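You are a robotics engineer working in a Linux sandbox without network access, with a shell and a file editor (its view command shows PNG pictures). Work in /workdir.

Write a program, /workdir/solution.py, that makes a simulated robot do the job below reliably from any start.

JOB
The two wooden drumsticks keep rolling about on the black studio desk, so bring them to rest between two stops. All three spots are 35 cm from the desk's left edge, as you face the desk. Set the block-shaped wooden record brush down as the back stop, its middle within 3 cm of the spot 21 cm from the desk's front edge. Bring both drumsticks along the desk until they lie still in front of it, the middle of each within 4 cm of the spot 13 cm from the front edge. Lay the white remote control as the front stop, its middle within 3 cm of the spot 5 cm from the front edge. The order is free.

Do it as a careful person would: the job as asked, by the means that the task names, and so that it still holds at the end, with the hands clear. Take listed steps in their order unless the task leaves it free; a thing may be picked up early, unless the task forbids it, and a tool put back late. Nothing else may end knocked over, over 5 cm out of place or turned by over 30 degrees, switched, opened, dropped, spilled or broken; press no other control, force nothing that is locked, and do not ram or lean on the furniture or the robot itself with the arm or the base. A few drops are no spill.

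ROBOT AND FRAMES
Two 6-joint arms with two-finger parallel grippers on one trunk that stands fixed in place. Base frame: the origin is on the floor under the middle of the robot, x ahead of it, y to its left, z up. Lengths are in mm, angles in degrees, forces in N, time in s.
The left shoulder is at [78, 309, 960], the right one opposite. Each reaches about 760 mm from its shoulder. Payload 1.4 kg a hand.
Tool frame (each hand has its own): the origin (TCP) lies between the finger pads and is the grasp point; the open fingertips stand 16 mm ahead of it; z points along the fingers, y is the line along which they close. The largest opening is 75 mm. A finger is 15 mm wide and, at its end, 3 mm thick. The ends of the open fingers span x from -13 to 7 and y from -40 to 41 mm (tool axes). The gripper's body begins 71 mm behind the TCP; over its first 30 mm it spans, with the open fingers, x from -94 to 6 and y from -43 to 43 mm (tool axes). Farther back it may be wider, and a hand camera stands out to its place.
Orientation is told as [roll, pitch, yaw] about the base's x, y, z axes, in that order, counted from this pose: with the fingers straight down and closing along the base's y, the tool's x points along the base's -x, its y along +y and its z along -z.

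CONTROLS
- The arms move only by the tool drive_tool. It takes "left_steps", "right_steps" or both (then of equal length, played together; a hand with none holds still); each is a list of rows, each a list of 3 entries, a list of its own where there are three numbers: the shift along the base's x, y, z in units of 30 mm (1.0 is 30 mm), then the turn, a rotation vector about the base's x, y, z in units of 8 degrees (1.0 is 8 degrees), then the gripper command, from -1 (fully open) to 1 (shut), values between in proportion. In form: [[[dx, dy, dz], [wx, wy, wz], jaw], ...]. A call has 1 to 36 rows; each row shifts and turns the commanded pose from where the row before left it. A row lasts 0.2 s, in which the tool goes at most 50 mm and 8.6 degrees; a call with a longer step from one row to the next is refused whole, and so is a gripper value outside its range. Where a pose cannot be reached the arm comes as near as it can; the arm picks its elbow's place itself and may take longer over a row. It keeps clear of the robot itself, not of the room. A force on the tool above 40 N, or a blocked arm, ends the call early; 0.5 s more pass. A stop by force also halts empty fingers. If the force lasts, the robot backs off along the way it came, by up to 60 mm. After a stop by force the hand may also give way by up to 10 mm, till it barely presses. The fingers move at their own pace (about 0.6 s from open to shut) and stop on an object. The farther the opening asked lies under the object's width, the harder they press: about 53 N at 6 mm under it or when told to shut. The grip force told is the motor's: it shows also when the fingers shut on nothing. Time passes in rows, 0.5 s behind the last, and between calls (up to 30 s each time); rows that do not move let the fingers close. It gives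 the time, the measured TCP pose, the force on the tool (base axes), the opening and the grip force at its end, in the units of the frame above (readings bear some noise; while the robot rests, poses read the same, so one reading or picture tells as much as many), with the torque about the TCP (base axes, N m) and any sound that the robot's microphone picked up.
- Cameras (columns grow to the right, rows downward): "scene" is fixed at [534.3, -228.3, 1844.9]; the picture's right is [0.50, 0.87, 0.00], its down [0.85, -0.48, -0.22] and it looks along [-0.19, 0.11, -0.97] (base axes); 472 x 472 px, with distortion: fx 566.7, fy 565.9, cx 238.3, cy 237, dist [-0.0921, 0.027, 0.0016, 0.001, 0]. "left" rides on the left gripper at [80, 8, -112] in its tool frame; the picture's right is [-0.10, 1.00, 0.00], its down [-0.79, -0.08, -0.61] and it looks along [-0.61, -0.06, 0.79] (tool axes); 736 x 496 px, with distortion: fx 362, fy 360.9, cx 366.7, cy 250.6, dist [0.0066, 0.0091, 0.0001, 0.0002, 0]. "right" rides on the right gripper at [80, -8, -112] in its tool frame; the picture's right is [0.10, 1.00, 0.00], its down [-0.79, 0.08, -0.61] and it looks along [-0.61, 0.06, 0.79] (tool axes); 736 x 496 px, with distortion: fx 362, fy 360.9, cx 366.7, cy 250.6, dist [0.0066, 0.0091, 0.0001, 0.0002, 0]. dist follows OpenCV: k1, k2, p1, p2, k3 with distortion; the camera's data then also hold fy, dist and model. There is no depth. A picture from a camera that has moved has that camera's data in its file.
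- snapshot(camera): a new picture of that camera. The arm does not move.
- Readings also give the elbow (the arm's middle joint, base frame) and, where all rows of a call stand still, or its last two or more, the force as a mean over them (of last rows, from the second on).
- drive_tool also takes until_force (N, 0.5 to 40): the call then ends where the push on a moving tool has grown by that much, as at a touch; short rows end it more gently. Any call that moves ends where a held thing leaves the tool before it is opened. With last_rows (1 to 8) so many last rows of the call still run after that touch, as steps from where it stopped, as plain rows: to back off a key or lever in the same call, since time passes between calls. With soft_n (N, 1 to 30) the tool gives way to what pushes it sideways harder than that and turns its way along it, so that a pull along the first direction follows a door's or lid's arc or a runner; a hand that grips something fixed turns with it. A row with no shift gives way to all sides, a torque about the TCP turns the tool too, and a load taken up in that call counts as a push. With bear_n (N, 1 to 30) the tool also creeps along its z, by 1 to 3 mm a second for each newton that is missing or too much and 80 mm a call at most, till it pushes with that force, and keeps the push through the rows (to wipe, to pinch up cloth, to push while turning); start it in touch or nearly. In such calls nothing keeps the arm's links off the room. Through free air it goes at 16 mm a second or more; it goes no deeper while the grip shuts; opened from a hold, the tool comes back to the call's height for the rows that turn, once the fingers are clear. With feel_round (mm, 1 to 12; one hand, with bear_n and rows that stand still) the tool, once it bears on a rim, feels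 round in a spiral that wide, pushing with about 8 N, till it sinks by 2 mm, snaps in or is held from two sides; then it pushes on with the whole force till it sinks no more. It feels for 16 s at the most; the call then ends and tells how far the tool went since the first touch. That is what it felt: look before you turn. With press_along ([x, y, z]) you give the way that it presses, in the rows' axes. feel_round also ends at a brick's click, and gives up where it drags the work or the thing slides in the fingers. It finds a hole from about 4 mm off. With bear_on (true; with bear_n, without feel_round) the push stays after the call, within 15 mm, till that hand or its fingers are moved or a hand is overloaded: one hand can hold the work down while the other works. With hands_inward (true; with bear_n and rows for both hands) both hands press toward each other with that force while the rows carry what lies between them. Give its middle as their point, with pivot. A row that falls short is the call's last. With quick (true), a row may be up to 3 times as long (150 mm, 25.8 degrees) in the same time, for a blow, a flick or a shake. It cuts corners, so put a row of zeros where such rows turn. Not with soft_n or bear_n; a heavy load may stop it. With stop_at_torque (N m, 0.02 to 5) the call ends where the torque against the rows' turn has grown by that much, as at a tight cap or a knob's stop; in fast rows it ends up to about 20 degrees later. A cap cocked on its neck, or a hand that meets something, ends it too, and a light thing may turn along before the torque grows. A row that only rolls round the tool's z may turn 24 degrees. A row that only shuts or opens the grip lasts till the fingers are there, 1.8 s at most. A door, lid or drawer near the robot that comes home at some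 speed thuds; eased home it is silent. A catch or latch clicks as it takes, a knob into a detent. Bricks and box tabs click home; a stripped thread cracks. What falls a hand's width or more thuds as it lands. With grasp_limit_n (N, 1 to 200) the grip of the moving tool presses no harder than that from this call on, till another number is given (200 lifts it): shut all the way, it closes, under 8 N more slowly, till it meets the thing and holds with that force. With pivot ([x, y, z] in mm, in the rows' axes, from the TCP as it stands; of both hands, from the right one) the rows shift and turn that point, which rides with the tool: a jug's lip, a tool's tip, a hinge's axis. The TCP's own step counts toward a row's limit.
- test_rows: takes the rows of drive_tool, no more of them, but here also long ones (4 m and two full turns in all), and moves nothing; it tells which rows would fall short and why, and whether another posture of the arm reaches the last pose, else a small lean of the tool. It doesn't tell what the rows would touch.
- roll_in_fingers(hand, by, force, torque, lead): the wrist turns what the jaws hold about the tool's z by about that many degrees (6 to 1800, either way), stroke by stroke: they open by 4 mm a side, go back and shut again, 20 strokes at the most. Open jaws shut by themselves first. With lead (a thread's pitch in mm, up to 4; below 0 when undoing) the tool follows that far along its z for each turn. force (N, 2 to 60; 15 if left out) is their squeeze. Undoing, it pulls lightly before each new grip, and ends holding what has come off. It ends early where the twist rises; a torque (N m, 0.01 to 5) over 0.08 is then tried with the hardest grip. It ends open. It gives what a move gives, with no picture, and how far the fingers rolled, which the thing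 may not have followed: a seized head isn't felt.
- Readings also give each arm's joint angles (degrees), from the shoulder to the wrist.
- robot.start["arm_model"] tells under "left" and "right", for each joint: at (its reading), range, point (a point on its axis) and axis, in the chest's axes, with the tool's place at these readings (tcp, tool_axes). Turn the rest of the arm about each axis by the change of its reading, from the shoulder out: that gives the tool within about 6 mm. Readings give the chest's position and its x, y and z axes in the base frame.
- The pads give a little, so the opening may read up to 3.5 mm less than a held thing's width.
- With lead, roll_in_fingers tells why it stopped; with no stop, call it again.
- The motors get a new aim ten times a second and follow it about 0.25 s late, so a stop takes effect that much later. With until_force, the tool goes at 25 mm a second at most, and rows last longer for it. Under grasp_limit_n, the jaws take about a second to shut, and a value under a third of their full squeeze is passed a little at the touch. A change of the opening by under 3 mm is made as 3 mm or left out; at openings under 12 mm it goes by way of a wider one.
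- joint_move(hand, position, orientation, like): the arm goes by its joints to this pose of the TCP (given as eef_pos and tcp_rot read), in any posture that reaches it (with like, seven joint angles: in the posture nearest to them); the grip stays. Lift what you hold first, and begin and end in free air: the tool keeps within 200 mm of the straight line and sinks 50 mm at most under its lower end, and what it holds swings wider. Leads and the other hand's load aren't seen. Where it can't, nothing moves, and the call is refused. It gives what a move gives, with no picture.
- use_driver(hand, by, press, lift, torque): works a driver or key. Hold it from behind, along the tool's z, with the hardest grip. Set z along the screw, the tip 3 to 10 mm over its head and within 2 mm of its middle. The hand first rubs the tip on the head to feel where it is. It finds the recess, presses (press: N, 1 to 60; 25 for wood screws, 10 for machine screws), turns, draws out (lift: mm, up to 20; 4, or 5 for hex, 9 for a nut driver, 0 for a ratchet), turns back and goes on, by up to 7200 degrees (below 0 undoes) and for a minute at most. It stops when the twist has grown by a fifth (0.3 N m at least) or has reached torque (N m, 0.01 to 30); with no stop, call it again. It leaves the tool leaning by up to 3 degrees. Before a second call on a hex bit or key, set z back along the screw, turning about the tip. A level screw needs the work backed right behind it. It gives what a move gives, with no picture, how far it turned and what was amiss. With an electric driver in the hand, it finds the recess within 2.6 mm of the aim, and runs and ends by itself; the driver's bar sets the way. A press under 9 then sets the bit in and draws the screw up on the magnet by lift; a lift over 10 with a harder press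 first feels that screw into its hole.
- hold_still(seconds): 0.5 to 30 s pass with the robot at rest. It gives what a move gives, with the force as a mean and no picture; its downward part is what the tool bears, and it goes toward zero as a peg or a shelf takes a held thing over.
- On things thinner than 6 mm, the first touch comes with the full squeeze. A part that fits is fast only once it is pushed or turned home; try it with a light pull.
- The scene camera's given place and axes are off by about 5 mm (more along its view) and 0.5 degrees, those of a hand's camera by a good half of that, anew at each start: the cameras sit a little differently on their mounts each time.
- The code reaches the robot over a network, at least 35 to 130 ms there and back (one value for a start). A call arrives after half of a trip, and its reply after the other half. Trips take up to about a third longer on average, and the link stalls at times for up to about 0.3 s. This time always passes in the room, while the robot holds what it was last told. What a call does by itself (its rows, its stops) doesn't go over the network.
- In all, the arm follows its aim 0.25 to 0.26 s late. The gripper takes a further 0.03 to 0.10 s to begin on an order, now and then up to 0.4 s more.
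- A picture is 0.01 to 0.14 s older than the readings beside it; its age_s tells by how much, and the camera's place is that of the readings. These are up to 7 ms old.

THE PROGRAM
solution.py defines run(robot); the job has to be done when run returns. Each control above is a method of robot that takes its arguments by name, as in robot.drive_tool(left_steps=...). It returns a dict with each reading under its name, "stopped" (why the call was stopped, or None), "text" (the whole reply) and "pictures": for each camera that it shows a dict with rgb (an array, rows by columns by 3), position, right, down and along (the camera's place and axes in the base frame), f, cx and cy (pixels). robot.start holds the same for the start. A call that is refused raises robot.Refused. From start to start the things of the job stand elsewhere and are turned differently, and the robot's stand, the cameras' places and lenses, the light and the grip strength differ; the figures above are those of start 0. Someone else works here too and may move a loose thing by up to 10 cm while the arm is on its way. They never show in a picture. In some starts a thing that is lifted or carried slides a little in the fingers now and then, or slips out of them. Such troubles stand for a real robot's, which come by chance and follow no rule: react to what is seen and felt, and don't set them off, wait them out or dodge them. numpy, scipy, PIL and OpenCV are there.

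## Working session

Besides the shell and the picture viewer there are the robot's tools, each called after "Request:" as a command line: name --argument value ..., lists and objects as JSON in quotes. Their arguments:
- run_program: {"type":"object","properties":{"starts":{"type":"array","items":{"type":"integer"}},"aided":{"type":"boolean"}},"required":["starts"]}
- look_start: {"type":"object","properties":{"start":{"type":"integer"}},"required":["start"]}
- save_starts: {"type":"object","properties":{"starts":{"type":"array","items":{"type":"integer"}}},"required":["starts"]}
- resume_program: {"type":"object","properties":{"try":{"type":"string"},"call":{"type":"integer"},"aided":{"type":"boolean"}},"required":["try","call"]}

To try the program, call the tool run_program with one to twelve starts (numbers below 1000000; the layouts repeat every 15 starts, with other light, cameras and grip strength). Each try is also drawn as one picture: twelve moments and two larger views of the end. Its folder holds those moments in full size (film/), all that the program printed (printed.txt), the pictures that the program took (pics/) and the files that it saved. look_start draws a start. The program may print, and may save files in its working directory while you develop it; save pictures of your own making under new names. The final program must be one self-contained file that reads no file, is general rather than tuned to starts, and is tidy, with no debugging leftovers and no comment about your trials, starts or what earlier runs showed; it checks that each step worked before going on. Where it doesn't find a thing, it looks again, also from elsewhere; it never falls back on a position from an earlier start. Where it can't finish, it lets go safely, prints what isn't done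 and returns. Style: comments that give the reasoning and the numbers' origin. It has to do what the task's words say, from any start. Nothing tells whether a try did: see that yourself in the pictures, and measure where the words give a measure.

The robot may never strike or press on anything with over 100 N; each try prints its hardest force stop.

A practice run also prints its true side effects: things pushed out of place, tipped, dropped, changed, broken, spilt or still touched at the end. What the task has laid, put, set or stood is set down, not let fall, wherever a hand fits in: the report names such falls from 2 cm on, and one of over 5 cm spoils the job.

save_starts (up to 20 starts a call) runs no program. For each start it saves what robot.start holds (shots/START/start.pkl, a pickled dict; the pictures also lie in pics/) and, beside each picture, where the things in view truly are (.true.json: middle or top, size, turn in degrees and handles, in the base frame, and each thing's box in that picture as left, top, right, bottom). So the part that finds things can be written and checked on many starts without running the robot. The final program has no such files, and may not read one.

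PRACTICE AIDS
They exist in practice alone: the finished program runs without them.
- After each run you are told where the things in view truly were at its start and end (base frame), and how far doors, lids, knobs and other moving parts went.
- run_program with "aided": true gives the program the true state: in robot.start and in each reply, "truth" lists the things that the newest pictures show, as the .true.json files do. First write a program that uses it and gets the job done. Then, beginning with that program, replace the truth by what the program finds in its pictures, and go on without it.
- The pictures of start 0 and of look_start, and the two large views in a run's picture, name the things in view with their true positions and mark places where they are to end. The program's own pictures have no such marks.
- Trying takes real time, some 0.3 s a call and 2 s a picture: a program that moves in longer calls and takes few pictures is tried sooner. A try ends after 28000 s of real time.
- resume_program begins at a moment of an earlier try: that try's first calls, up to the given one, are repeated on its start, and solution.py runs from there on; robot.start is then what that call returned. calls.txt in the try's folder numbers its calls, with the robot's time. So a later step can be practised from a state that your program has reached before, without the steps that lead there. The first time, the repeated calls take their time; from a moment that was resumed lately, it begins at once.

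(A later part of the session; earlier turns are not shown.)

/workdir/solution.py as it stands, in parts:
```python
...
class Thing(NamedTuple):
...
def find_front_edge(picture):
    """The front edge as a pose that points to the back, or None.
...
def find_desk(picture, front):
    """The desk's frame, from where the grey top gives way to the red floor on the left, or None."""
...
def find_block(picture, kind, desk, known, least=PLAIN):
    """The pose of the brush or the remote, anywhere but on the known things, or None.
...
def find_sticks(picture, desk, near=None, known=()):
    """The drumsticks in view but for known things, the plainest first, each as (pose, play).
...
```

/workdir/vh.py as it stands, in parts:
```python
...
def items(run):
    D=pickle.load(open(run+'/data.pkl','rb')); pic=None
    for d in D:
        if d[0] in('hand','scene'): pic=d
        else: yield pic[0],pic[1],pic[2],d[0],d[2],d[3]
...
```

Request:
run_program --starts '[1036,1037,1038,1039,1040,1041,1042,1045]' --aided false

```text
start 1036: the program ran to its end; ended at 196 s after 118 calls; force stops 0; side effects: none; picture: runs/030_start1036/film.png
truly, at the start (base frame, mm): velvet brush middle [525.0, 18.0, 795.0], turned -90.0 degrees; studio desk top [490.0, -520.0, 780.0], turned -90.0 degrees; drumstick middle [430.0, -293.0, 787.0], turned -90.0 degrees; drumstick middle [394.0, -249.0, 787.0], turned 91.0 degrees; remote control middle [386.0, 208.0, 787.0], turned -160.0 degrees; remote control pink key middle [389.0, 166.0, 794.0], slid to -0.0 (shut 0.0, open 1.0); remote control brightness two key middle [383.0, 183.0, 794.0], slid to -0.0 (shut 0.0, open 1.0); remote control blue key middle [400.0, 170.0, 794.0], slid to -0.0 (shut 0.0,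 open 1.0); remote control brightness one key middle [394.0, 187.0, 794.0], slid to -0.0 (shut 0.0, open 1.0); remote control brightness five key middle [377.0, 200.0, 794.0], slid to -0.0 (shut 0.0, open 1.0); remote control teal key middle [411.0, 174.0, 794.0], slid to -0.0 (shut 0.0, open 1.0); remote control white key middle [404.0, 191.0, 794.0], slid to -0.0 (shut 0.0, open 1.0); remote control brightness four key middle [387.0, 204.0, 794.0], slid to -0.0 (shut 0.0, open 1.0); remote control brightness eight key middle [370.0, 217.0, 794.0], slid to -0.0 (shut 0.0, open 1.0); remote control brightness three key middle [398.0, 208.0, 794.0], slid to -0.0 (shut 0.0, open 1.0); remote control brightness seven key middle [381.0, 221.0, 794.0], slid to -0.0 (shut 0.0, open 1.0)
truly, at the end (base frame, mm): velvet brush middle [556.0, -59.0, 795.0], turned -88.0 degrees; studio desk top [490.0, -520.0, 780.0], turned -90.0 degrees; drumstick middle [497.0, -57.0, 787.0], turned -90.0 degrees; drumstick middle [465.0, -52.0, 787.0], turned 90.0 degrees; remote control middle [396.0, -64.0, 787.0], turned -180.0 degrees; music keyboard low g key middle [376.0, -415.0, 643.0], turned to -0.0 degrees (shut 0.0, open 4.0); music keyboard low a key middle [376.0, -439.0, 643.0], turned to -0.0 degrees (shut 0.0, open 4.0); music keyboard low d key middle [376.0, -345.0, 643.0], turned to -0.0 degrees (shut 0.0, open 4.0); music keyboard low f key middle [383.0, -390.0, 643.0], turned to -0.0 degrees (shut 0.0, open 4.0); music keyboard low e key middle [383.0, -370.0, 643.0], turned to -0.0 degrees (shut 0.0, open 4.0); music keyboard low b key middle [383.0, -464.0, 643.0], turned to -0.0 degrees (shut 0.0, open 4.0); remote control pink key middle [384.0, -104.0, 794.0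], slid to -0.0 (shut 0.0, open 1.0); music keyboard middle c key middle [383.0, -484.0, 643.0], turned to -0.0 degrees (shut 0.0, open 4.0); music keyboard low c key middle [383.0, -320.0, 643.0], turned to -0.0 degrees (shut 0.0, open 4.0); music keyboard middle d key middle [376.0, -509.0, 643.0], turned to -0.0 degrees (shut 0.0, open 4.0); music keyboard low f sharp key middle [415.0, -404.0, 649.0], turned to -0.0 degrees (shut 0.0, open 4.0)
truly, parts that move: remote control pink key slides from 0 (shut) to 1 (open) mm: -0 at the start, -0 to -0 on the way, -0 at the end; remote control brightness two key slides from 0 (shut) to 1 (open) mm: -0 at the start, -0 to -0 on the way, -0 at the end; remote control blue key slides from 0 (shut) to 1 (open) mm: -0 at the start, -0 to -0 on the way, -0 at the end; remote control brightness one key slides from 0 (shut) to 1 (open) mm: -0 at the start, -0 to -0 on the way, -0 at the end; remote control brightness five key slides from 0 (shut) to 1 (open) mm: -0 at the start, -0 to -0 on the way, -0 at the end; remote control teal key slides from 0 (shut) to 1 (open) mm: -0 at the start, -0 to -0 on the way, -0 at the end; remote control white key slides from 0 (shut) to 1 (open) mm: -0 at the start, -0 to -0 on the way, -0 at the end; remote control brightness four key slides from 0 (shut) to 1 (open) mm: -0 at the start, -0 to -0 on the way, -0 at the end
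Done: record brush 8 mm from its spot.
Done: drumstick 13 mm from its spot.
Done: drumstick 19 mm from its spot.
Done: remote control 9 mm from its spot.

start 1037: the program ran to its end; ended at 187 s after 122 calls; force stops 0; side effects: none; picture: runs/030_start1037/film.png
truly, at the start (base frame, mm): velvet brush middle [461.0, 79.0, 795.0], turned -90.0 degrees; studio desk top [490.0, -520.0, 780.0], turned -90.0 degrees; drumstick middle [462.0, -237.0, 787.0], turned 94.0 degrees; drumstick middle [385.0, -293.0, 787.0], turned -90.0 degrees; remote control middle [410.0, 226.0, 787.0], turned -160.0 degrees; remote control brightness eight key middle [394.0, 235.0, 794.0], slid to -0.0 (shut 0.0, open 1.0); remote control brightness seven key middle [405.0, 239.0, 794.0], slid to -0.0 (shut 0.0, open 1.0); remote control brightness six key middle [416.0, 243.0, 794.0], slid to -0.0 (shut 0.0, open 1.0); remote control brightness five key middle [401.0, 218.0, 794.0], slid to -0.0 (shut 0.0, open 1.0); remote control brightness four key middle [411.0, 222.0, 794.0], slid to -0.0 (shut 0.0, open 1.0); remote control brightness three key middle [422.0, 226.0, 794.0], slid to -0.0 (shut 0.0, open 1.0); music keyboard lowest c key middle [383.0, -155.0, 643.0], turned to -0.0 degrees (shut 0.0, open 4.0); music keyboard mod wheel middle [390.0, -113.0, 644.0], turned to -0.0 degrees (shut -40.0, open 40.0); music keyboard lowest d key middle [376.0, -180.0, 643.0], turned to -0.0 degrees (shut 0.0, open 4.0); music keyboard pitch wheel middle [390.0, -83.0, 644.0], turned to -0.0 degrees (shut -40.0, open 40.0); music keyboard lowest c sharp key middle [415.0, -169.0, 649.0], turned to -0.0 degrees (shut 0.0, open 4.0)
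truly, at the end (base frame, mm): velvet brush middle [554.0, -56.0, 795.0], turned -89.0 degrees; studio desk top [490.0, -520.0, 780.0], turned -90.0 degrees; drumstick middle [494.0, -43.0, 787.0], turned 90.0 degrees; drumstick middle [461.0, -47.0, 787.0], turned -90.0 degrees; remote control middle [396.0, -59.0, 787.0], turned -179.0 degrees; music keyboard low g key middle [376.0, -415.0, 643.0], turned to -0.0 degrees (shut 0.0, open 4.0); music keyboard low a key middle [376.0, -439.0, 643.0], turned to -0.0 degrees (shut 0.0, open 4.0); music keyboard low f key middle [383.0, -390.0, 643.0], turned to -0.0 degrees (shut 0.0, open 4.0); music keyboard low d key middle [376.0, -345.0, 643.0], turned to -0.0 degrees (shut 0.0, open 4.0); music keyboard low e key middle [383.0, -370.0, 643.0], turned to -0.0 degrees (shut 0.0, open 4.0); music keyboard low b key middle [383.0, -464.0, 643.0], turned to -0.0 degrees (shut 0.0, open 4.0); music keyboard middle c key middle [383.0, -484.0, 643.0], turned to -0.0 degrees (shut 0.0, open 4.0); music keyboard middle d key middle [376.0, -509.0, 643.0], turned to -0.0 degrees (shut 0.0, open 4.0); music keyboard low c key middle [383.0, -320.0, 643.0], turned to -0.0 degrees (shut 0.0, open 4.0); music keyboard low f sharp key middle [415.0, -404.0, 649.0], turned to -0.0 degrees (shut 0.0, open 4.0); music keyboard low g sharp key middle [415.0, -427.0, 649.0], turned to -0.0 degrees (shut 0.0, open 4.0)
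truly, parts that move: remote control brightness eight key slides from 0 (shut) to 1 (open) mm: -0 at the start, -0 to -0 on the way, -0 at the end; remote control brightness seven key slides from 0 (shut) to 1 (open) mm: -0 at the start, -0 to -0 on the way, -0 at the end; remote control brightness six key slides from 0 (shut) to 1 (open) mm: -0 at the start, -0 to -0 on the way, -0 at the end; remote control brightness five key slides from 0 (shut) to 1 (open) mm: -0 at the start, -0 to -0 on the way, -0 at the end; remote control brightness four key slides from 0 (shut) to 1 (open) mm: -0 at the start, -0 to -0 on the way, -0 at the end; remote control brightness three key slides from 0 (shut) to 1 (open) mm: -0 at the start, -0 to -0 on the way, -0 at the end; music keyboard lowest c key turns from 0 (shut) to 4 (open) degrees: -0 at the start, -0 to -0 on the way, -0 at the end; music keyboard mod wheel turns from -40 (shut) to 40 (open) degrees: -0 at the start, -0 to -0 on the way, -0 at the end
Done: record brush 10 mm from its spot.
Done: drumstick 14 mm from its spot.
Done: drumstick 22 mm from its spot.
Done: remote control 9 mm from its spot.

start 1038: the program ran to its end; ended at 255 s after 165 calls; force stops 0; side effects: none; picture: runs/030_start1038/film.png
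truly, at the start (base frame, mm): velvet brush middle [521.0, 6.0, 795.0], turned -90.0 degrees; studio desk top [490.0, -520.0, 780.0], turned -90.0 degrees; drumstick middle [424.0, -277.0, 787.0], turned -92.0 degrees; drumstick middle [385.0, -293.0, 787.0], turned -90.0 degrees; remote control middle [398.0, 191.0, 787.0], turned -160.0 degrees; remote control pink key middle [401.0, 149.0, 794.0], slid to -0.0 (shut 0.0, open 1.0); remote control brightness two key middle [395.0, 166.0, 794.0], slid to -0.0 (shut 0.0, open 1.0); remote control brightness five key middle [389.0, 183.0, 794.0], slid to -0.0 (shut 0.0, open 1.0); remote control blue key middle [412.0, 153.0, 794.0], slid to -0.0 (shut 0.0, open 1.0); remote control brightness one key middle [406.0, 170.0, 794.0], slid to -0.0 (shut 0.0, open 1.0); remote control brightness eight key middle [382.0, 200.0, 794.0], slid to -0.0 (shut 0.0, open 1.0); remote control brightness four key middle [399.0, 187.0, 794.0], slid to -0.0 (shut 0.0, open 1.0); remote control teal key middle [423.0, 157.0, 794.0], slid to -0.0 (shut 0.0, open 1.0); remote control white key middle [416.0, 174.0, 794.0], slid to -0.0 (shut 0.0, open 1.0); remote control brightness seven key middle [393.0, 204.0, 794.0], slid to -0.0 (shut 0.0, open 1.0); remote control brightness three key middle [410.0, 191.0, 794.0], slid to -0.0 (shut 0.0, open 1.0)
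truly, at the end (base frame, mm): velvet brush middle [553.0, -46.0, 795.0], turned -91.0 degrees; studio desk top [490.0, -520.0, 780.0], turned -90.0 degrees; drumstick middle [492.0, -49.0, 787.0], turned -89.0 degrees; drumstick middle [455.0, -51.0, 787.0], turned -90.0 degrees; remote control middle [397.0, -55.0, 787.0], turned 180.0 degrees; music keyboard low g key middle [376.0, -415.0, 643.0], turned to -0.0 degrees (shut 0.0, open 4.0); music keyboard low a key middle [376.0, -439.0, 643.0], turned to -0.0 degrees (shut 0.0, open 4.0); music keyboard low f key middle [383.0, -390.0, 643.0], turned to -0.0 degrees (shut 0.0, open 4.0); music keyboard low d key middle [376.0, -345.0, 643.0], turned to -0.0 degrees (shut 0.0, open 4.0); music keyboard low e key middle [383.0, -370.0, 643.0], turned to -0.0 degrees (shut 0.0, open 4.0); music keyboard low b key middle [383.0, -464.0, 643.0], turned to -0.0 degrees (shut 0.0, open 4.0); music keyboard middle c key middle [383.0, -484.0, 643.0], turned to -0.0 degrees (shut 0.0, open 4.0); music keyboard middle d key middle [376.0, -509.0, 643.0], turned to -0.0 degrees (shut 0.0, open 4.0); music keyboard low c key middle [383.0, -320.0, 643.0], turned to -0.0 degrees (shut 0.0, open 4.0); music keyboard low f sharp key middle [415.0, -404.0, 649.0], turned to -0.0 degrees (shut 0.0, open 4.0); music keyboard low g sharp key middle [415.0, -427.0, 649.0], turned to -0.0 degrees (shut 0.0, open 4.0)
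truly, parts that move: remote control pink key slides from 0 (shut) to 1 (open) mm: -0 at the start, -0 to -0 on the way, -0 at the end; remote control brightness two key slides from 0 (shut) to 1 (open) mm: -0 at the start, -0 to -0 on the way, -0 at the end; remote control brightness five key slides from 0 (shut) to 1 (open) mm: -0 at the start, -0 to -0 on the way, -0 at the end; remote control blue key slides from 0 (shut) to 1 (open) mm: -0 at the start, -0 to -0 on the way, -0 at the end; remote control brightness one key slides from 0 (shut) to 1 (open) mm: -0 at the start, -0 to -0 on the way, -0 at the end; remote control brightness eight key slides from 0 (shut) to 1 (open) mm: -0 at the start, -0 to -0 on the way, -0 at the end; remote control brightness four key slides from 0 (shut) to 1 (open) mm: -0 at the start, -0 to -0 on the way, -0 at the end; remote control teal key slides from 0 (shut) to 1 (open) mm: -0 at the start, -0 to -0 on the way, -0 at the end
Done: record brush 10 mm from its spot.
Done: drumstick 11 mm from its spot.
Done: drumstick 27 mm from its spot.
Done: remote control 7 mm from its spot.

start 1039: the program ran to its end; ended at 192 s after 136 calls; force stops 0; side effects: none; picture: runs/030_start1039/film.png
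truly, at the start (base frame, mm): velvet brush middle [493.0, -56.0, 795.0], turned -90.0 degrees; studio desk top [490.0, -520.0, 780.0], turned -90.0 degrees; drumstick middle [430.0, -293.0, 787.0], turned -90.0 degrees; drumstick middle [385.0, -293.0, 787.0], turned -90.0 degrees; remote control middle [400.0, 101.0, 787.0], turned -160.0 degrees; remote control brightness five key middle [391.0, 93.0, 794.0], slid to -0.0 (shut 0.0, open 1.0); remote control brightness two key middle [397.0, 76.0, 794.0], slid to -0.0 (shut 0.0, open 1.0); remote control brightness eight key middle [384.0, 110.0, 794.0], slid to -0.0 (shut 0.0, open 1.0); remote control pink key middle [403.0, 59.0, 794.0], slid to -0.0 (shut 0.0, open 1.0); remote control brightness four key middle [401.0, 97.0, 794.0], slid to -0.0 (shut 0.0, open 1.0); remote control brightness one key middle [408.0, 80.0, 794.0], slid to -0.0 (shut 0.0, open 1.0); remote control brightness seven key middle [395.0, 114.0, 794.0], slid to -0.0 (shut 0.0, open 1.0); remote control blue key middle [414.0, 63.0, 794.0], slid to -0.0 (shut 0.0, open 1.0); remote control brightness three key middle [412.0, 101.0, 794.0], slid to -0.0 (shut 0.0, open 1.0); remote control white key middle [418.0, 84.0, 794.0], slid to -0.0 (shut 0.0, open 1.0); remote control brightness six key middle [406.0, 118.0, 794.0], slid to -0.0 (shut 0.0, open 1.0)
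truly, at the end (base frame, mm): velvet brush middle [559.0, -55.0, 795.0], turned -90.0 degrees; studio desk top [490.0, -520.0, 780.0], turned -90.0 degrees; drumstick middle [495.0, -66.0, 787.0], turned -90.0 degrees; drumstick middle [463.0, -64.0, 787.0], turned -89.0 degrees; remote control middle [403.0, -61.0, 787.0], turned 180.0 degrees; music keyboard low g key middle [376.0, -415.0, 643.0], turned to -0.0 degrees (shut 0.0, open 4.0); music keyboard low a key middle [376.0, -439.0, 643.0], turned to -0.0 degrees (shut 0.0, open 4.0); music keyboard low d key middle [376.0, -345.0, 643.0], turned to -0.0 degrees (shut 0.0, open 4.0); music keyboard low f key middle [383.0, -390.0, 643.0], turned to -0.0 degrees (shut 0.0, open 4.0); music keyboard low e key middle [383.0, -370.0, 643.0], turned to -0.0 degrees (shut 0.0, open 4.0); remote control pink key middle [391.0, -101.0, 794.0], slid to -0.0 (shut 0.0, open 1.0); music keyboard low b key middle [383.0, -464.0, 643.0], turned to -0.0 degrees (shut 0.0, open 4.0); music keyboard low c key middle [383.0, -320.0, 643.0], turned to -0.0 degrees (shut 0.0, open 4.0); music keyboard middle c key middle [383.0, -484.0, 643.0], turned to -0.0 degrees (shut 0.0, open 4.0); music keyboard lowest b key middle [383.0, -299.0, 643.0], turned to -0.0 degrees (shut 0.0, open 4.0); remote control blue key middle [403.0, -101.0, 794.0], slid to -0.0 (shut 0.0, open 1.0)
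truly, parts that move: remote control brightness five key slides from 0 (shut) to 1 (open) mm: -0 at the start, -0 to -0 on the way, -0 at the end; remote control brightness two key slides from 0 (shut) to 1 (open) mm: -0 at the start, -0 to -0 on the way, -0 at the end; remote control brightness eight key slides from 0 (shut) to 1 (open) mm: -0 at the start, -0 to -0 on the way, -0 at the end; remote control pink key slides from 0 (shut) to 1 (open) mm: -0 at the start, -0 to -0 on the way, -0 at the end; remote control brightness four key slides from 0 (shut) to 1 (open) mm: -0 at the start, -0 to -0 on the way, -0 at the end; remote control brightness one key slides from 0 (shut) to 1 (open) mm: -0 at the start, -0 to -0 on the way, -0 at the end; remote control brightness seven key slides from 0 (shut) to 1 (open) mm: -0 at the start, -0 to -0 on the way, -0 at the end; remote control blue key slides from 0 (shut) to 1 (open) mm: -0 at the start, -0 to -0 on the way, -0 at the end
Done: record brush 8 mm from its spot.
Done: drumstick 12 mm from its spot.
Done: drumstick 21 mm from its spot.
Done: remote control 1 mm from its spot.

start 1040: the program ran to its end; ended at 221 s after 141 calls; force stops 0; side effects: none; picture: runs/030_start1040/film.png
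truly, at the start (base frame, mm): velvet brush middle [558.0, -7.0, 795.0], turned -90.0 degrees; studio desk top [490.0, -520.0, 780.0], turned -90.0 degrees; drumstick middle [430.0, -293.0, 787.0], turned -90.0 degrees; drumstick middle [385.0, -293.0, 787.0], turned -90.0 degrees; remote control middle [381.0, 110.0, 787.0], turned -160.0 degrees; remote control brightness five key middle [372.0, 102.0, 794.0], slid to -0.0 (shut 0.0, open 1.0); remote control brightness eight key middle [365.0, 119.0, 794.0], slid to -0.0 (shut 0.0, open 1.0); remote control brightness two key middle [378.0, 85.0, 794.0], slid to -0.0 (shut 0.0, open 1.0); remote control pink key middle [384.0, 68.0, 794.0], slid to -0.0 (shut 0.0, open 1.0); remote control brightness four key middle [382.0, 106.0, 794.0], slid to -0.0 (shut 0.0, open 1.0); remote control brightness seven key middle [376.0, 123.0, 794.0], slid to -0.0 (shut 0.0, open 1.0); remote control brightness one key middle [389.0, 89.0, 794.0], slid to -0.0 (shut 0.0, open 1.0); remote control blue key middle [395.0, 72.0, 794.0], slid to -0.0 (shut 0.0, open 1.0); remote control brightness three key middle [393.0, 110.0, 794.0], slid to -0.0 (shut 0.0, open 1.0); remote control brightness six key middle [387.0, 127.0, 794.0], slid to -0.0 (shut 0.0, open 1.0); remote control white key middle [399.0, 93.0, 794.0], slid to -0.0 (shut 0.0, open 1.0)
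truly, at the end (base frame, mm): velvet brush middle [553.0, -53.0, 795.0], turned -92.0 degrees; studio desk top [490.0, -520.0, 780.0], turned -90.0 degrees; drumstick middle [491.0, -52.0, 787.0], turned -90.0 degrees; drumstick middle [455.0, -50.0, 787.0], turned -90.0 degrees; remote control middle [397.0, -57.0, 787.0], turned 180.0 degrees; music keyboard low g key middle [376.0, -415.0, 643.0], turned to -0.0 degrees (shut 0.0, open 4.0); music keyboard low a key middle [376.0, -439.0, 643.0], turned to -0.0 degrees (shut 0.0, open 4.0); music keyboard low f key middle [383.0, -390.0, 643.0], turned to -0.0 degrees (shut 0.0, open 4.0); music keyboard low d key middle [376.0, -345.0, 643.0], turned to -0.0 degrees (shut 0.0, open 4.0); music keyboard low e key middle [383.0, -370.0, 643.0], turned to -0.0 degrees (shut 0.0, open 4.0); music keyboard low b key middle [383.0, -464.0, 643.0], turned to -0.0 degrees (shut 0.0, open 4.0); music keyboard middle c key middle [383.0, -484.0, 643.0], turned to -0.0 degrees (shut 0.0, open 4.0); music keyboard middle d key middle [376.0, -509.0, 643.0], turned to -0.0 degrees (shut 0.0, open 4.0); music keyboard low c key middle [383.0, -320.0, 643.0], turned to -0.0 degrees (shut 0.0, open 4.0); music keyboard low f sharp key middle [415.0, -404.0, 649.0], turned to -0.0 degrees (shut 0.0, open 4.0); music keyboard low g sharp key middle [415.0, -427.0, 649.0], turned to -0.0 degrees (shut 0.0, open 4.0)
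truly, parts that move: remote control brightness five key slides from 0 (shut) to 1 (open) mm: -0 at the start, -0 to -0 on the way, -0 at the end; remote control brightness eight key slides from 0 (shut) to 1 (open) mm: -0 at the start, -0 to -0 on the way, -0 at the end; remote control brightness two key slides from 0 (shut) to 1 (open) mm: -0 at the start, -0 to -0 on the way, -0 at the end; remote control pink key slides from 0 (shut) to 1 (open) mm: -0 at the start, -0 to -0 on the way, -0 at the end; remote control brightness four key slides from 0 (shut) to 1 (open) mm: -0 at the start, -0 to -0 on the way, -0 at the end; remote control brightness seven key slides from 0 (shut) to 1 (open) mm: -0 at the start, -0 to -0 on the way, -0 at the end; remote control brightness one key slides from 0 (shut) to 1 (open) mm: -0 at the start, -0 to -0 on the way, -0 at the end; remote control blue key slides from 0 (shut) to 1 (open) mm: -0 at the start, -0 to -0 on the way, -0 at the end
Moving the remote control: the left arm was stopped: stopped in row 6 (left hand): the held thing left the tool; the commanded pose is now the measured one; looking again.
Done: record brush 10 mm from its spot.
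Done: drumstick 12 mm from its spot.
Done: drumstick 29 mm from its spot.
Done: remote control 6 mm from its spot.

start 1041: the program ran to its end; ended at 207 s after 133 calls; force stops 0; side effects: none; picture: runs/030_start1041/film.png
truly, at the start (base frame, mm): velvet brush middle [541.0, 71.0, 795.0], turned -90.0 degrees; studio desk top [490.0, -520.0, 780.0], turned -90.0 degrees; drumstick middle [440.0, -222.0, 787.0], turned 82.0 degrees; drumstick middle [385.0, -293.0, 787.0], turned -90.0 degrees; remote control middle [384.0, 149.0, 787.0], turned -160.0 degrees; remote control brightness seven key middle [379.0, 162.0, 794.0], slid to -0.0 (shut 0.0, open 1.0); remote control brightness six key middle [390.0, 166.0, 794.0], slid to -0.0 (shut 0.0, open 1.0); remote control brightness eight key middle [368.0, 158.0, 794.0], slid to -0.0 (shut 0.0, open 1.0); remote control brightness four key middle [385.0, 145.0, 794.0], slid to -0.0 (shut 0.0, open 1.0); remote control brightness three key middle [396.0, 149.0, 794.0], slid to -0.0 (shut 0.0, open 1.0); remote control brightness five key middle [375.0, 141.0, 794.0], slid to -0.0 (shut 0.0, open 1.0); music keyboard lowest e key middle [383.0, -205.0, 643.0], turned to -0.0 degrees (shut 0.0, open 4.0); music keyboard lowest f key middle [383.0, -226.0, 643.0], turned to -0.0 degrees (shut 0.0, open 4.0); music keyboard lowest d key middle [376.0, -180.0, 643.0], turned to -0.0 degrees (shut 0.0, open 4.0); music keyboard lowest d sharp key middle [415.0, -192.0, 649.0], turned to -0.0 degrees (shut 0.0, open 4.0); music keyboard lowest f sharp key middle [415.0, -239.0, 649.0], turned to -0.0 degrees (shut 0.0, open 4.0)
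truly, at the end (base frame, mm): velvet brush middle [557.0, -50.0, 795.0], turned -89.0 degrees; studio desk top [490.0, -520.0, 780.0], turned -90.0 degrees; drumstick middle [495.0, -49.0, 787.0], turned 90.0 degrees; drumstick middle [462.0, -53.0, 787.0], turned -90.0 degrees; remote control middle [392.0, -62.0, 787.0], turned -180.0 degrees; music keyboard low g key middle [376.0, -415.0, 643.0], turned to -0.0 degrees (shut 0.0, open 4.0); music keyboard low a key middle [376.0, -439.0, 643.0], turned to -0.0 degrees (shut 0.0, open 4.0); music keyboard low d key middle [376.0, -345.0, 643.0], turned to -0.0 degrees (shut 0.0, open 4.0); music keyboard low f key middle [383.0, -390.0, 643.0], turned to -0.0 degrees (shut 0.0, open 4.0); music keyboard low e key middle [383.0, -370.0, 643.0], turned to -0.0 degrees (shut 0.0, open 4.0); music keyboard low b key middle [383.0, -464.0, 643.0], turned to -0.0 degrees (shut 0.0, open 4.0); remote control pink key middle [380.0, -102.0, 794.0], slid to -0.0 (shut 0.0, open 1.0); music keyboard middle c key middle [383.0, -484.0, 643.0], turned to -0.0 degrees (shut 0.0, open 4.0); music keyboard low c key middle [383.0, -320.0, 643.0], turned to -0.0 degrees (shut 0.0, open 4.0); music keyboard middle d key middle [376.0, -509.0, 643.0], turned to -0.0 degrees (shut 0.0, open 4.0); music keyboard low f sharp key middle [415.0, -404.0, 649.0], turned to -0.0 degrees (shut 0.0, open 4.0)
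truly, parts that move: remote control brightness seven key slides from 0 (shut) to 1 (open) mm: -0 at the start, -0 to -0 on the way, -0 at the end; remote control brightness six key slides from 0 (shut) to 1 (open) mm: -0 at the start, -0 to -0 on the way, -0 at the end; remote control brightness eight key slides from 0 (shut) to 1 (open) mm: -0 at the start, -0 to -0 on the way, -0 at the end; remote control brightness four key slides from 0 (shut) to 1 (open) mm: -0 at the start, -0 to -0 on the way, -0 at the end; remote control brightness three key slides from 0 (shut) to 1 (open) mm: -0 at the start, -0 to -0 on the way, -0 at the end; remote control brightness five key slides from 0 (shut) to 1 (open) mm: -0 at the start, -0 to -0 on the way, -0 at the end; music keyboard lowest e key turns from 0 (shut) to 4 (open) degrees: -0 at the start, -0 to -0 on the way, -0 at the end; music keyboard lowest f key turns from 0 (shut) to 4 (open) degrees: -0 at the start, -0 to -0 on the way, -0 at the end
Moving the record brush: the record brush is no longer where it was seen; looking again.
Done: record brush 6 mm from its spot.
Done: drumstick 14 mm from its spot.
Done: drumstick 21 mm from its spot.
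Done: remote control 15 mm from its spot.

start 1042: the program ran to its end; ended at 233 s after 166 calls; force stops 0; side effects: none; picture: runs/030_start1042/film.png
truly, at the start (base frame, mm): velvet brush middle [555.0, 25.0, 795.0], turned -90.0 degrees; studio desk top [490.0, -570.0, 780.0], turned -90.0 degrees; drumstick middle [465.0, -325.0, 787.0], turned -92.0 degrees; drumstick middle [381.0, -292.0, 787.0], turned 91.0 degrees; remote control middle [384.0, 159.0, 787.0], turned -160.0 degrees; remote control brightness seven key middle [379.0, 172.0, 794.0], slid to -0.0 (shut 0.0, open 1.0); remote control brightness six key middle [390.0, 176.0, 794.0], slid to -0.0 (shut 0.0, open 1.0); remote control brightness eight key middle [368.0, 168.0, 794.0], slid to -0.0 (shut 0.0, open 1.0); remote control brightness four key middle [385.0, 155.0, 794.0], slid to -0.0 (shut 0.0, open 1.0); remote control brightness three key middle [396.0, 159.0, 794.0], slid to -0.0 (shut 0.0, open 1.0); remote control brightness five key middle [375.0, 151.0, 794.0], slid to -0.0 (shut 0.0, open 1.0); remote control brightness one key middle [392.0, 138.0, 794.0], slid to -0.0 (shut 0.0, open 1.0); remote control white key middle [402.0, 142.0, 794.0], slid to -0.0 (shut 0.0, open 1.0); remote control brightness two key middle [381.0, 134.0, 794.0], slid to -0.0 (shut 0.0, open 1.0); music keyboard lowest d key middle [376.0, -230.0, 643.0], turned to -0.0 degrees (shut 0.0, open 4.0); remote control blue key middle [398.0, 121.0, 794.0], slid to -0.0 (shut 0.0, open 1.0)
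truly, at the end (base frame, mm): velvet brush middle [552.0, -97.0, 795.0], turned -90.0 degrees; studio desk top [490.0, -570.0, 780.0], turned -90.0 degrees; drumstick middle [489.0, -101.0, 787.0], turned -90.0 degrees; drumstick middle [454.0, -99.0, 787.0], turned 90.0 degrees; remote control middle [392.0, -106.0, 787.0], turned -179.0 degrees; remote control pink key middle [381.0, -146.0, 794.0], slid to -0.0 (shut 0.0, open 1.0); remote control blue key middle [392.0, -146.0, 794.0], slid to -0.0 (shut 0.0, open 1.0); remote control brightness two key middle [380.0, -128.0, 794.0], slid to -0.0 (shut 0.0, open 1.0); remote control teal key middle [404.0, -146.0, 794.0], slid to -0.0 (shut 0.0, open 1.0); remote control brightness one key middle [392.0, -128.0, 794.0], slid to -0.0 (shut 0.0, open 1.0); music keyboard low d key middle [376.0, -395.0, 643.0], turned to -0.0 degrees (shut 0.0, open 4.0); remote control brightness five key middle [380.0, -110.0, 794.0], slid to -0.0 (shut 0.0, open 1.0); remote control white key middle [403.0, -128.0, 794.0], slid to -0.0 (shut 0.0, open 1.0); music keyboard low e key middle [383.0, -420.0, 643.0], turned to -0.0 degrees (shut 0.0, open 4.0); music keyboard low c key middle [383.0, -370.0, 643.0], turned to -0.0 degrees (shut 0.0, open 4.0); music keyboard low g key middle [376.0, -465.0, 643.0], turned to -0.0 degrees (shut 0.0, open 4.0)
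truly, parts that move: remote control brightness seven key slides from 0 (shut) to 1 (open) mm: -0 at the start, -0 to -0 on the way, -0 at the end; remote control brightness six key slides from 0 (shut) to 1 (open) mm: -0 at the start, -0 to -0 on the way, -0 at the end; remote control brightness eight key slides from 0 (shut) to 1 (open) mm: -0 at the start, -0 to -0 on the way, -0 at the end; remote control brightness four key slides from 0 (shut) to 1 (open) mm: -0 at the start, -0 to -0 on the way, -0 at the end; remote control brightness three key slides from 0 (shut) to 1 (open) mm: -0 at the start, -0 to -0 on the way, -0 at the end; remote control brightness five key slides from 0 (shut) to 1 (open) mm: -0 at the start, -0 to -0 on the way, -0 at the end; remote control brightness one key slides from 0 (shut) to 1 (open) mm: -0 at the start, -0 to -0 on the way, -0 at the end; remote control white key slides from 0 (shut) to 1 (open) mm: -0 at the start, -0 to -0 on the way, -0 at the end
Moving the drumstick: the drumstick is no longer where it was seen; looking again.
Done: record brush 13 mm from its spot.
Done: drumstick 8 mm from its spot.
Done: drumstick 30 mm from its spot.
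Done: remote control 13 mm from its spot.

start 1045: the program ran to its end; ended at 229 s after 156 calls; force stops 0; side effects: none; picture: runs/030_start1045/film.png
truly, at the start (base frame, mm): velvet brush middle [373.0, -40.0, 795.0], turned -90.0 degrees; studio desk top [490.0, -570.0, 780.0], turned -90.0 degrees; drumstick middle [430.0, -343.0, 787.0], turned -90.0 degrees; drumstick middle [383.0, -336.0, 787.0], turned -95.0 degrees; remote control middle [417.0, 120.0, 787.0], turned -160.0 degrees; remote control brightness eight key middle [401.0, 129.0, 794.0], slid to -0.0 (shut 0.0, open 1.0); remote control brightness seven key middle [412.0, 133.0, 794.0], slid to -0.0 (shut 0.0, open 1.0); remote control brightness six key middle [423.0, 137.0, 794.0], slid to -0.0 (shut 0.0, open 1.0); remote control brightness five key middle [408.0, 112.0, 794.0], slid to -0.0 (shut 0.0, open 1.0); remote control brightness four key middle [418.0, 116.0, 794.0], slid to -0.0 (shut 0.0, open 1.0); remote control brightness three key middle [429.0, 120.0, 794.0], slid to -0.0 (shut 0.0, open 1.0); remote control brightness two key middle [414.0, 95.0, 794.0], slid to -0.0 (shut 0.0, open 1.0); remote control brightness one key middle [425.0, 99.0, 794.0], slid to -0.0 (shut 0.0, open 1.0); remote control white key middle [435.0, 103.0, 794.0], slid to -0.0 (shut 0.0, open 1.0); music keyboard lowest g key middle [376.0, -301.0, 643.0], turned to -0.0 degrees (shut 0.0, open 4.0); music keyboard lowest a key middle [376.0, -324.0, 643.0], turned to -0.0 degrees (shut 0.0, open 4.0)
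truly, at the end (base frame, mm): velvet brush middle [556.0, -101.0, 795.0], turned -90.0 degrees; studio desk top [490.0, -570.0, 780.0], turned -90.0 degrees; drumstick middle [497.0, -110.0, 787.0], turned -90.0 degrees; drumstick middle [463.0, -100.0, 787.0], turned -90.0 degrees; remote control middle [398.0, -103.0, 787.0], turned -180.0 degrees; remote control pink key middle [386.0, -143.0, 794.0], slid to -0.0 (shut 0.0, open 1.0); remote control blue key middle [398.0, -143.0, 794.0], slid to -0.0 (shut 0.0, open 1.0); remote control brightness two key middle [386.0, -125.0, 794.0], slid to -0.0 (shut 0.0, open 1.0); remote control teal key middle [409.0, -142.0, 794.0], slid to -0.0 (shut 0.0, open 1.0); remote control brightness one key middle [398.0, -125.0, 794.0], slid to -0.0 (shut 0.0, open 1.0); music keyboard low d key middle [376.0, -395.0, 643.0], turned to -0.0 degrees (shut 0.0, open 4.0); remote control brightness five key middle [386.0, -107.0, 794.0], slid to -0.0 (shut 0.0, open 1.0); music keyboard low e key middle [383.0, -420.0, 643.0], turned to -0.0 degrees (shut 0.0, open 4.0); music keyboard low c key middle [383.0, -370.0, 643.0], turned to -0.0 degrees (shut 0.0, open 4.0); remote control white key middle [409.0, -124.0, 794.0], slid to -0.0 (shut 0.0, open 1.0); music keyboard low g key middle [376.0, -465.0, 643.0], turned to -0.0 degrees (shut 0.0, open 4.0)
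truly, parts that move: remote control brightness eight key slides from 0 (shut) to 1 (open) mm: -0 at the start, -0 to -0 on the way, -0 at the end; remote control brightness seven key slides from 0 (shut) to 1 (open) mm: -0 at the start, -0 to -0 on the way, -0 at the end; remote control brightness six key slides from 0 (shut) to 1 (open) mm: -0 at the start, -0 to -0 on the way, -0 at the end; remote control brightness five key slides from 0 (shut) to 1 (open) mm: -0 at the start, -0 to -0 on the way, -0 at the end; remote control brightness four key slides from 0 (shut) to 1 (open) mm: -0 at the start, -0 to -0 on the way, -0 at the end; remote control brightness three key slides from 0 (shut) to 1 (open) mm: -0 at the start, -0 to -0 on the way, -0 at the end; remote control brightness two key slides from 0 (shut) to 1 (open) mm: -0 at the start, -0 to -0 on the way, -0 at the end; remote control brightness one key slides from 0 (shut) to 1 (open) mm: -0 at the start, -0 to -0 on the way, -0 at the end
Moving the record brush: the hand's camera does not find the record brush where it was; looking again.
Moving the drumstick: the record brush has been moved; looking again.
Done: record brush 11 mm from its spot.
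Done: drumstick 13 mm from its spot.
Done: drumstick 23 mm from its spot.
Done: remote control 7 mm from its spot.
```

```bash
cd /workdir
cat > /tmp/retry4.py <<'E'
import os
os.environ['OMP_NUM_THREADS']='1'
import sys, json, glob, numpy as np, warnings
warnings.simplefilter('ignore')
sys.path.insert(0,'/workdir'); sys.dont_write_bytecode=True
import solution as S
from PIL import Image
def load(p):
    d=json.load(open(p[:-4]+'.json')); d={k:(np.array(v) if isinstance(v,list) else v) for k,v in d.items()}
    d['rgb']=np.array(Image.open(p).convert('RGB')); return d
f=lambda q: None if q is None else (round(q[0]),round(q[1]),round(np.degrees(q[2])%180))
for D in sys.argv[1:]:
    ps=sorted(glob.glob(f'runs/{D}/pics/*.png'))[3:]
    p=load(ps[0]); desk=S.find_desk(p,S.find_front_edge(p)); print(D)
    for q in ps:
        n=os.path.basename(q)[:-4]
        if 'scene' not in n: print('  ',n); continue
        p=load(q)
        r=S.find_block(p,S.REMOTE,desk,[]); k=[S.Thing(S.REMOTE,r)] if r is not None else []
        st=[x for x,pl in S.find_sticks(p,desk,known=k)]
        b=S.find_block(p,S.BRUSH,desk,k+[S.Thing(S.STICK,x) for x in st],S.FAINT)
        print('  ',n,'R',f(r),'B',f(b),'S',sorted(f(x) for x in st))
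E
python3 /tmp/retry4.py 030_start1045 030_start1040 > /tmp/a.txt & python3 /tmp/retry4.py 030_start1041 030_start1042 > /tmp/b.txt; wait; cat /tmp/a.txt; head -14 /tmp/b.txt; sed -n '/1042/,$p' /tmp/b.txt
```

```text
030_start1045
   003_scene R (418, 113, 110) B (372, -46, 91) S [(382, -342, 85), (430, -348, 90)]
   004_scene R (418, 114, 110) B (373, -46, 91) S [(382, -342, 85), (430, -348, 90)]
   007_left
   009_left
   013_scene R (418, 113, 110) B (373, -46, 91) S [(382, -342, 85), (430, -348, 90)]
   014_scene R (418, 113, 110) B (373, -46, 91) S [(382, -342, 85), (430, -348, 90)]
   017_right
   021_scene R (418, 113, 110) B (442, -58, 90) S [(382, -342, 85), (430, -348, 90)]
   024_right
   028_right
   040_scene R (418, 114, 110) B (351, -219, 20) S [(382, -345, 85), (429, -442, 90)]
   044_scene R (418, 113, 110) B (363, -131, 149) S [(383, -343, 85), (430, -349, 90)]
   047_scene R (418, 113, 110) B None S [(382, -343, 85), (430, -348, 90)]
   056_scene R (418, 113, 110) B (555, -106, 89) S [(382, -342, 85), (430, -348, 90)]
   059_right
   062_right
   068_scene R (418, 113, 110) B (555, -105, 90) S [(381, -340, 84), (429, -261, 88)]
   072_scene R (418, 114, 110) B (556, -107, 91) S [(378, -354, 84), (429, -294, 89)]
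   075_scene R (418, 114, 110) B (555, -105, 89) S [(386, -298, 85), (492, -76, 90)]
   077_scene R (418, 114, 110) B (556, -107, 92) S [(382, -342, 85), (494, -123, 90)]
   079_scene R (418, 113, 110) B (556, -104, 89) S [(382, -343, 85), (493, -181, 90)]
   082_scene R (418, 114, 110) B (354, -215, 23) S [(382, -342, 85), (497, -117, 90)]
   090_scene R (418, 113, 110) B (555, -106, 89) S [(382, -342, 85), (497, -116, 90)]
   092_left
   096_left
   104_scene R None B (555, -106, 90) S [(383, -342, 85), (497, -116, 90)]
   108_scene R None B (555, -106, 89) S [(382, -343, 85), (497, -117, 90)]
   110_scene R None B (555, -106, 89) S [(383, -342, 85), (497, -117, 90)]
   118_scene R (407, 30, 90) B (555, -106, 89) S [(382, -342, 85), (497, -117, 90)]
   120_right
   123_right
   130_scene R (407, 30, 90) B (555, -107, 91) S [(384, -345, 85), (497, -117, 90)]
   133_scene R (407, 30, 90) B (555, -106, 91) S [(385, -291, 85), (497, -117, 90)]
   136_scene R (407, 30, 90) B (555, -107, 91) S [(419, -292, 87), (497, -117, 90)]
   138_scene R (407, 30, 90) B (555, -107, 91) S [(461, -292, 90), (497, -117, 90)]
   140_scene R (407, 30, 90) B (555, -106, 91) S [(462, -196, 90), (497, -117, 90)]
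   142_scene R (407, 30, 90) B (555, -105, 90) S [(462, -101, 90), (497, -117, 90)]
   148_scene R (407, 30, 90) B (555, -106, 90) S [(463, -106, 90), (497, -116, 90)]
   150_right
   152_right
   160_scene R None B (555, -106, 90) S [(463, -106, 90), (497, -117, 90)]
   162_scene R None B (555, -106, 90) S [(463, -106, 90), (497, -117, 90)]
   164_scene R None B (555, -105, 88) S [(463, -106, 90), (497, -117, 90)]
   172_scene R (398, -109, 90) B (555, -106, 90) S [(463, -106, 90), (497, -116, 90)]
   174_scene R (398, -109, 90) B (555, -106, 90) S [(463, -106, 90), (497, -116, 90)]
030_start1040
   004_scene R (382, 112, 110) B (560, -4, 91) S [(389, -291, 90), (435, -291, 90)]
   005_scene R (382, 112, 111) B (560, -3, 91) S [(389, -291, 90), (435, -291, 90)]
   008_left
   010_left
   014_scene R (382, 112, 111) B (560, -4, 91) S [(389, -291, 90), (435, -291, 90)]
   015_scene R (382, 112, 110) B (560, -4, 91) S [(389, -291, 90), (435, -291, 90)]
   018_right
   020_right
   032_scene R None B None S [(388, -291, 91), (435, -291, 90)]
   036_scene R (382, 112, 110) B None S [(389, -293, 90), (435, -291, 90)]
   046_scene R (382, 112, 110) B (555, -51, 89) S [(389, -291, 90), (435, -291, 90)]
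   049_right
   052_right
   058_scene R (382, 113, 110) B (555, -51, 89) S [(388, -291, 90), (436, -291, 90)]
   061_scene R (382, 113, 110) B (555, -51, 89) S [(389, -291, 90), (496, -286, 91)]
   063_scene R (382, 113, 111) B (555, -51, 89) S [(388, -291, 90), (496, -213, 91)]
   065_scene R (382, 112, 110) B (558, -50, 96) S [(389, -323, 90), (491, -128, 91)]
   067_scene R (380, 116, 111) B (555, -53, 87) S [(389, -292, 90), (492, -46, 91)]
   074_scene R (382, 112, 110) B (555, -51, 89) S [(389, -291, 90), (493, -47, 90)]
   077_right
   080_right
   088_scene R (382, 112, 110) B (555, -51, 89) S [(393, -291, 90), (493, -48, 90)]
   091_scene R (382, 113, 110) B (555, -51, 89) S [(462, -285, 91), (493, -42, 90)]
   093_scene R (382, 113, 110) B (555, -51, 89) S [(461, -215, 91), (493, -48, 90)]
   095_scene R (381, 113, 111) B (556, -50, 89) S [(458, -127, 91), (493, -47, 90)]
   100_scene R (379, 118, 109) B (555, -51, 88) S [(458, -46, 90), (494, -47, 90)]
   107_scene R (382, 112, 111) B (555, -51, 89) S [(457, -46, 90), (494, -47, 90)]
   109_left
   113_left
   122_scene R None B (555, -51, 89) S [(457, -46, 90), (493, -47, 90)]
   129_scene R (391, 65, 107) B (555, -51, 89) S [(457, -46, 90), (494, -47, 90)]
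   131_right
   134_right
   143_scene R None B (555, -52, 89) S [(457, -47, 90), (494, -47, 90)]
   147_scene R None B (555, -51, 90) S [(457, -47, 90), (494, -47, 90)]
   150_scene R None B (555, -51, 89) S [(457, -46, 90), (494, -47, 90)]
   158_scene R (399, -56, 90) B (555, -51, 89) S [(457, -46, 90), (494, -47, 90)]
   160_scene R (399, -56, 90) B (555, -51, 89) S [(457, -46, 90), (494, -47, 90)]
030_start1041
   003_scene R (380, 159, 110) B (537, 79, 90) S [(379, -285, 90), (436, -215, 82)]
   004_scene R (380, 159, 110) B (537, 80, 90) S [(379, -285, 90), (436, -215, 82)]
   007_left
   010_left
   014_scene R (380, 159, 110) B (537, 79, 90) S [(379, -285, 90), (436, -215, 82)]
   015_scene R (380, 159, 110) B (537, 79, 90) S [(379, -285, 90), (436, -215, 82)]
   018_left
   022_scene R (380, 159, 110) B (537, 80, 90) S [(379, -285, 90), (436, -215, 82)]
   025_right
   027_right
   036_scene R (380, 159, 110) B None S [(379, -285, 90), (436, -215, 82)]
   039_scene R (380, 159, 110) B None S [(379, -286, 90), (432, -243, 82)]
   041_scene R (380, 159, 110) B None S [(379, -321, 90), (436, -216, 82)]
030_start1042
   003_scene R (385, 149, 110) B (557, 15, 90) S [(381, -307, 91), (466, -337, 88)]
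   004_scene R (384, 149, 110) B (557, 14, 90) S [(381, -307, 91), (466, -337, 88)]
   007_left
   010_left
   014_scene R (385, 149, 110) B (557, 15, 90) S [(381, -307, 91), (466, -337, 88)]
   015_scene R (385, 149, 110) B (557, 15, 90) S [(381, -307, 91), (466, -337, 88)]
   018_right
   022_right
   033_scene R (384, 149, 110) B None S [(382, -328, 91), (466, -337, 88)]
   036_scene R (384, 149, 110) B None S [(381, -307, 92), (466, -360, 88)]
   039_scene R (385, 149, 110) B None S [(381, -307, 91), (466, -344, 88)]
   049_scene R (384, 149, 110) B (554, -108, 90) S [(381, -307, 91), (466, -337, 88)]
   052_right
   056_scene R (385, 149, 110) B (554, -107, 90) S [(381, -307, 91), (466, -337, 88)]
   058_right
   062_right
   068_scene R (385, 149, 110) B (554, -108, 90) S [(381, -307, 91), (468, -315, 88)]
   071_scene R (385, 149, 110) B (554, -108, 90) S [(381, -292, 91), (469, -261, 88)]
   074_scene R (385, 149, 110) B (554, -108, 90) S [(381, -299, 91), (489, -256, 90)]
   081_scene R (385, 149, 109) B (553, -107, 90) S [(381, -307, 91), (494, -165, 90)]
   087_scene R (385, 149, 110) B (554, -107, 91) S [(382, -307, 91), (486, -52, 90)]
   095_scene R (384, 149, 110) B (554, -107, 89) S [(381, -307, 91), (490, -111, 91)]
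   097_right
   101_right
   106_scene R (385, 149, 110) B (554, -108, 90) S [(381, -291, 91), (490, -110, 91)]
   108_scene R (385, 149, 110) B (554, -107, 90) S [(457, -295, 90), (491, -110, 91)]
   112_scene R (385, 149, 110) B (554, -107, 90) S [(460, -225, 90), (491, -112, 91)]
   116_scene R (385, 149, 110) B (554, -108, 90) S [(456, -157, 90), (491, -111, 91)]
   121_scene R (385, 149, 110) B (554, -108, 90) S [(457, -91, 90), (491, -110, 91)]
   128_scene R (385, 149, 110) B (554, -107, 90) S [(455, -112, 90), (491, -110, 91)]
   130_left
   133_left
   141_scene R None B (554, -108, 90) S [(455, -111, 90), (491, -110, 91)]
   145_scene R None B (554, -108, 90) S [(455, -111, 90), (491, -110, 91)]
   147_scene R None B (554, -108, 90) S [(455, -112, 90), (491, -111, 91)]
   149_scene R None B (554, -107, 90) S [(455, -112, 90), (491, -110, 91)]
   151_scene R None B (554, -107, 90) S [(455, -112, 90), (491, -110, 91)]
   159_scene R (393, -130, 90) B (554, -107, 90) S [(455, -111, 90), (491, -110, 91)]
   161_right
   164_right
   172_scene R None B (553, -107, 88) S [(455, -112, 90), (491, -110, 91)]
   176_scene R None B (554, -107, 89) S [(455, -112, 90), (491, -110, 91)]
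   183_scene R (392, -118, 91) B (554, -107, 89) S [(455, -112, 90), (491, -110, 91)]
   185_scene R (392, -118, 91) B (554, -107, 90) S [(455, -112, 90), (491, -110, 91)]
```

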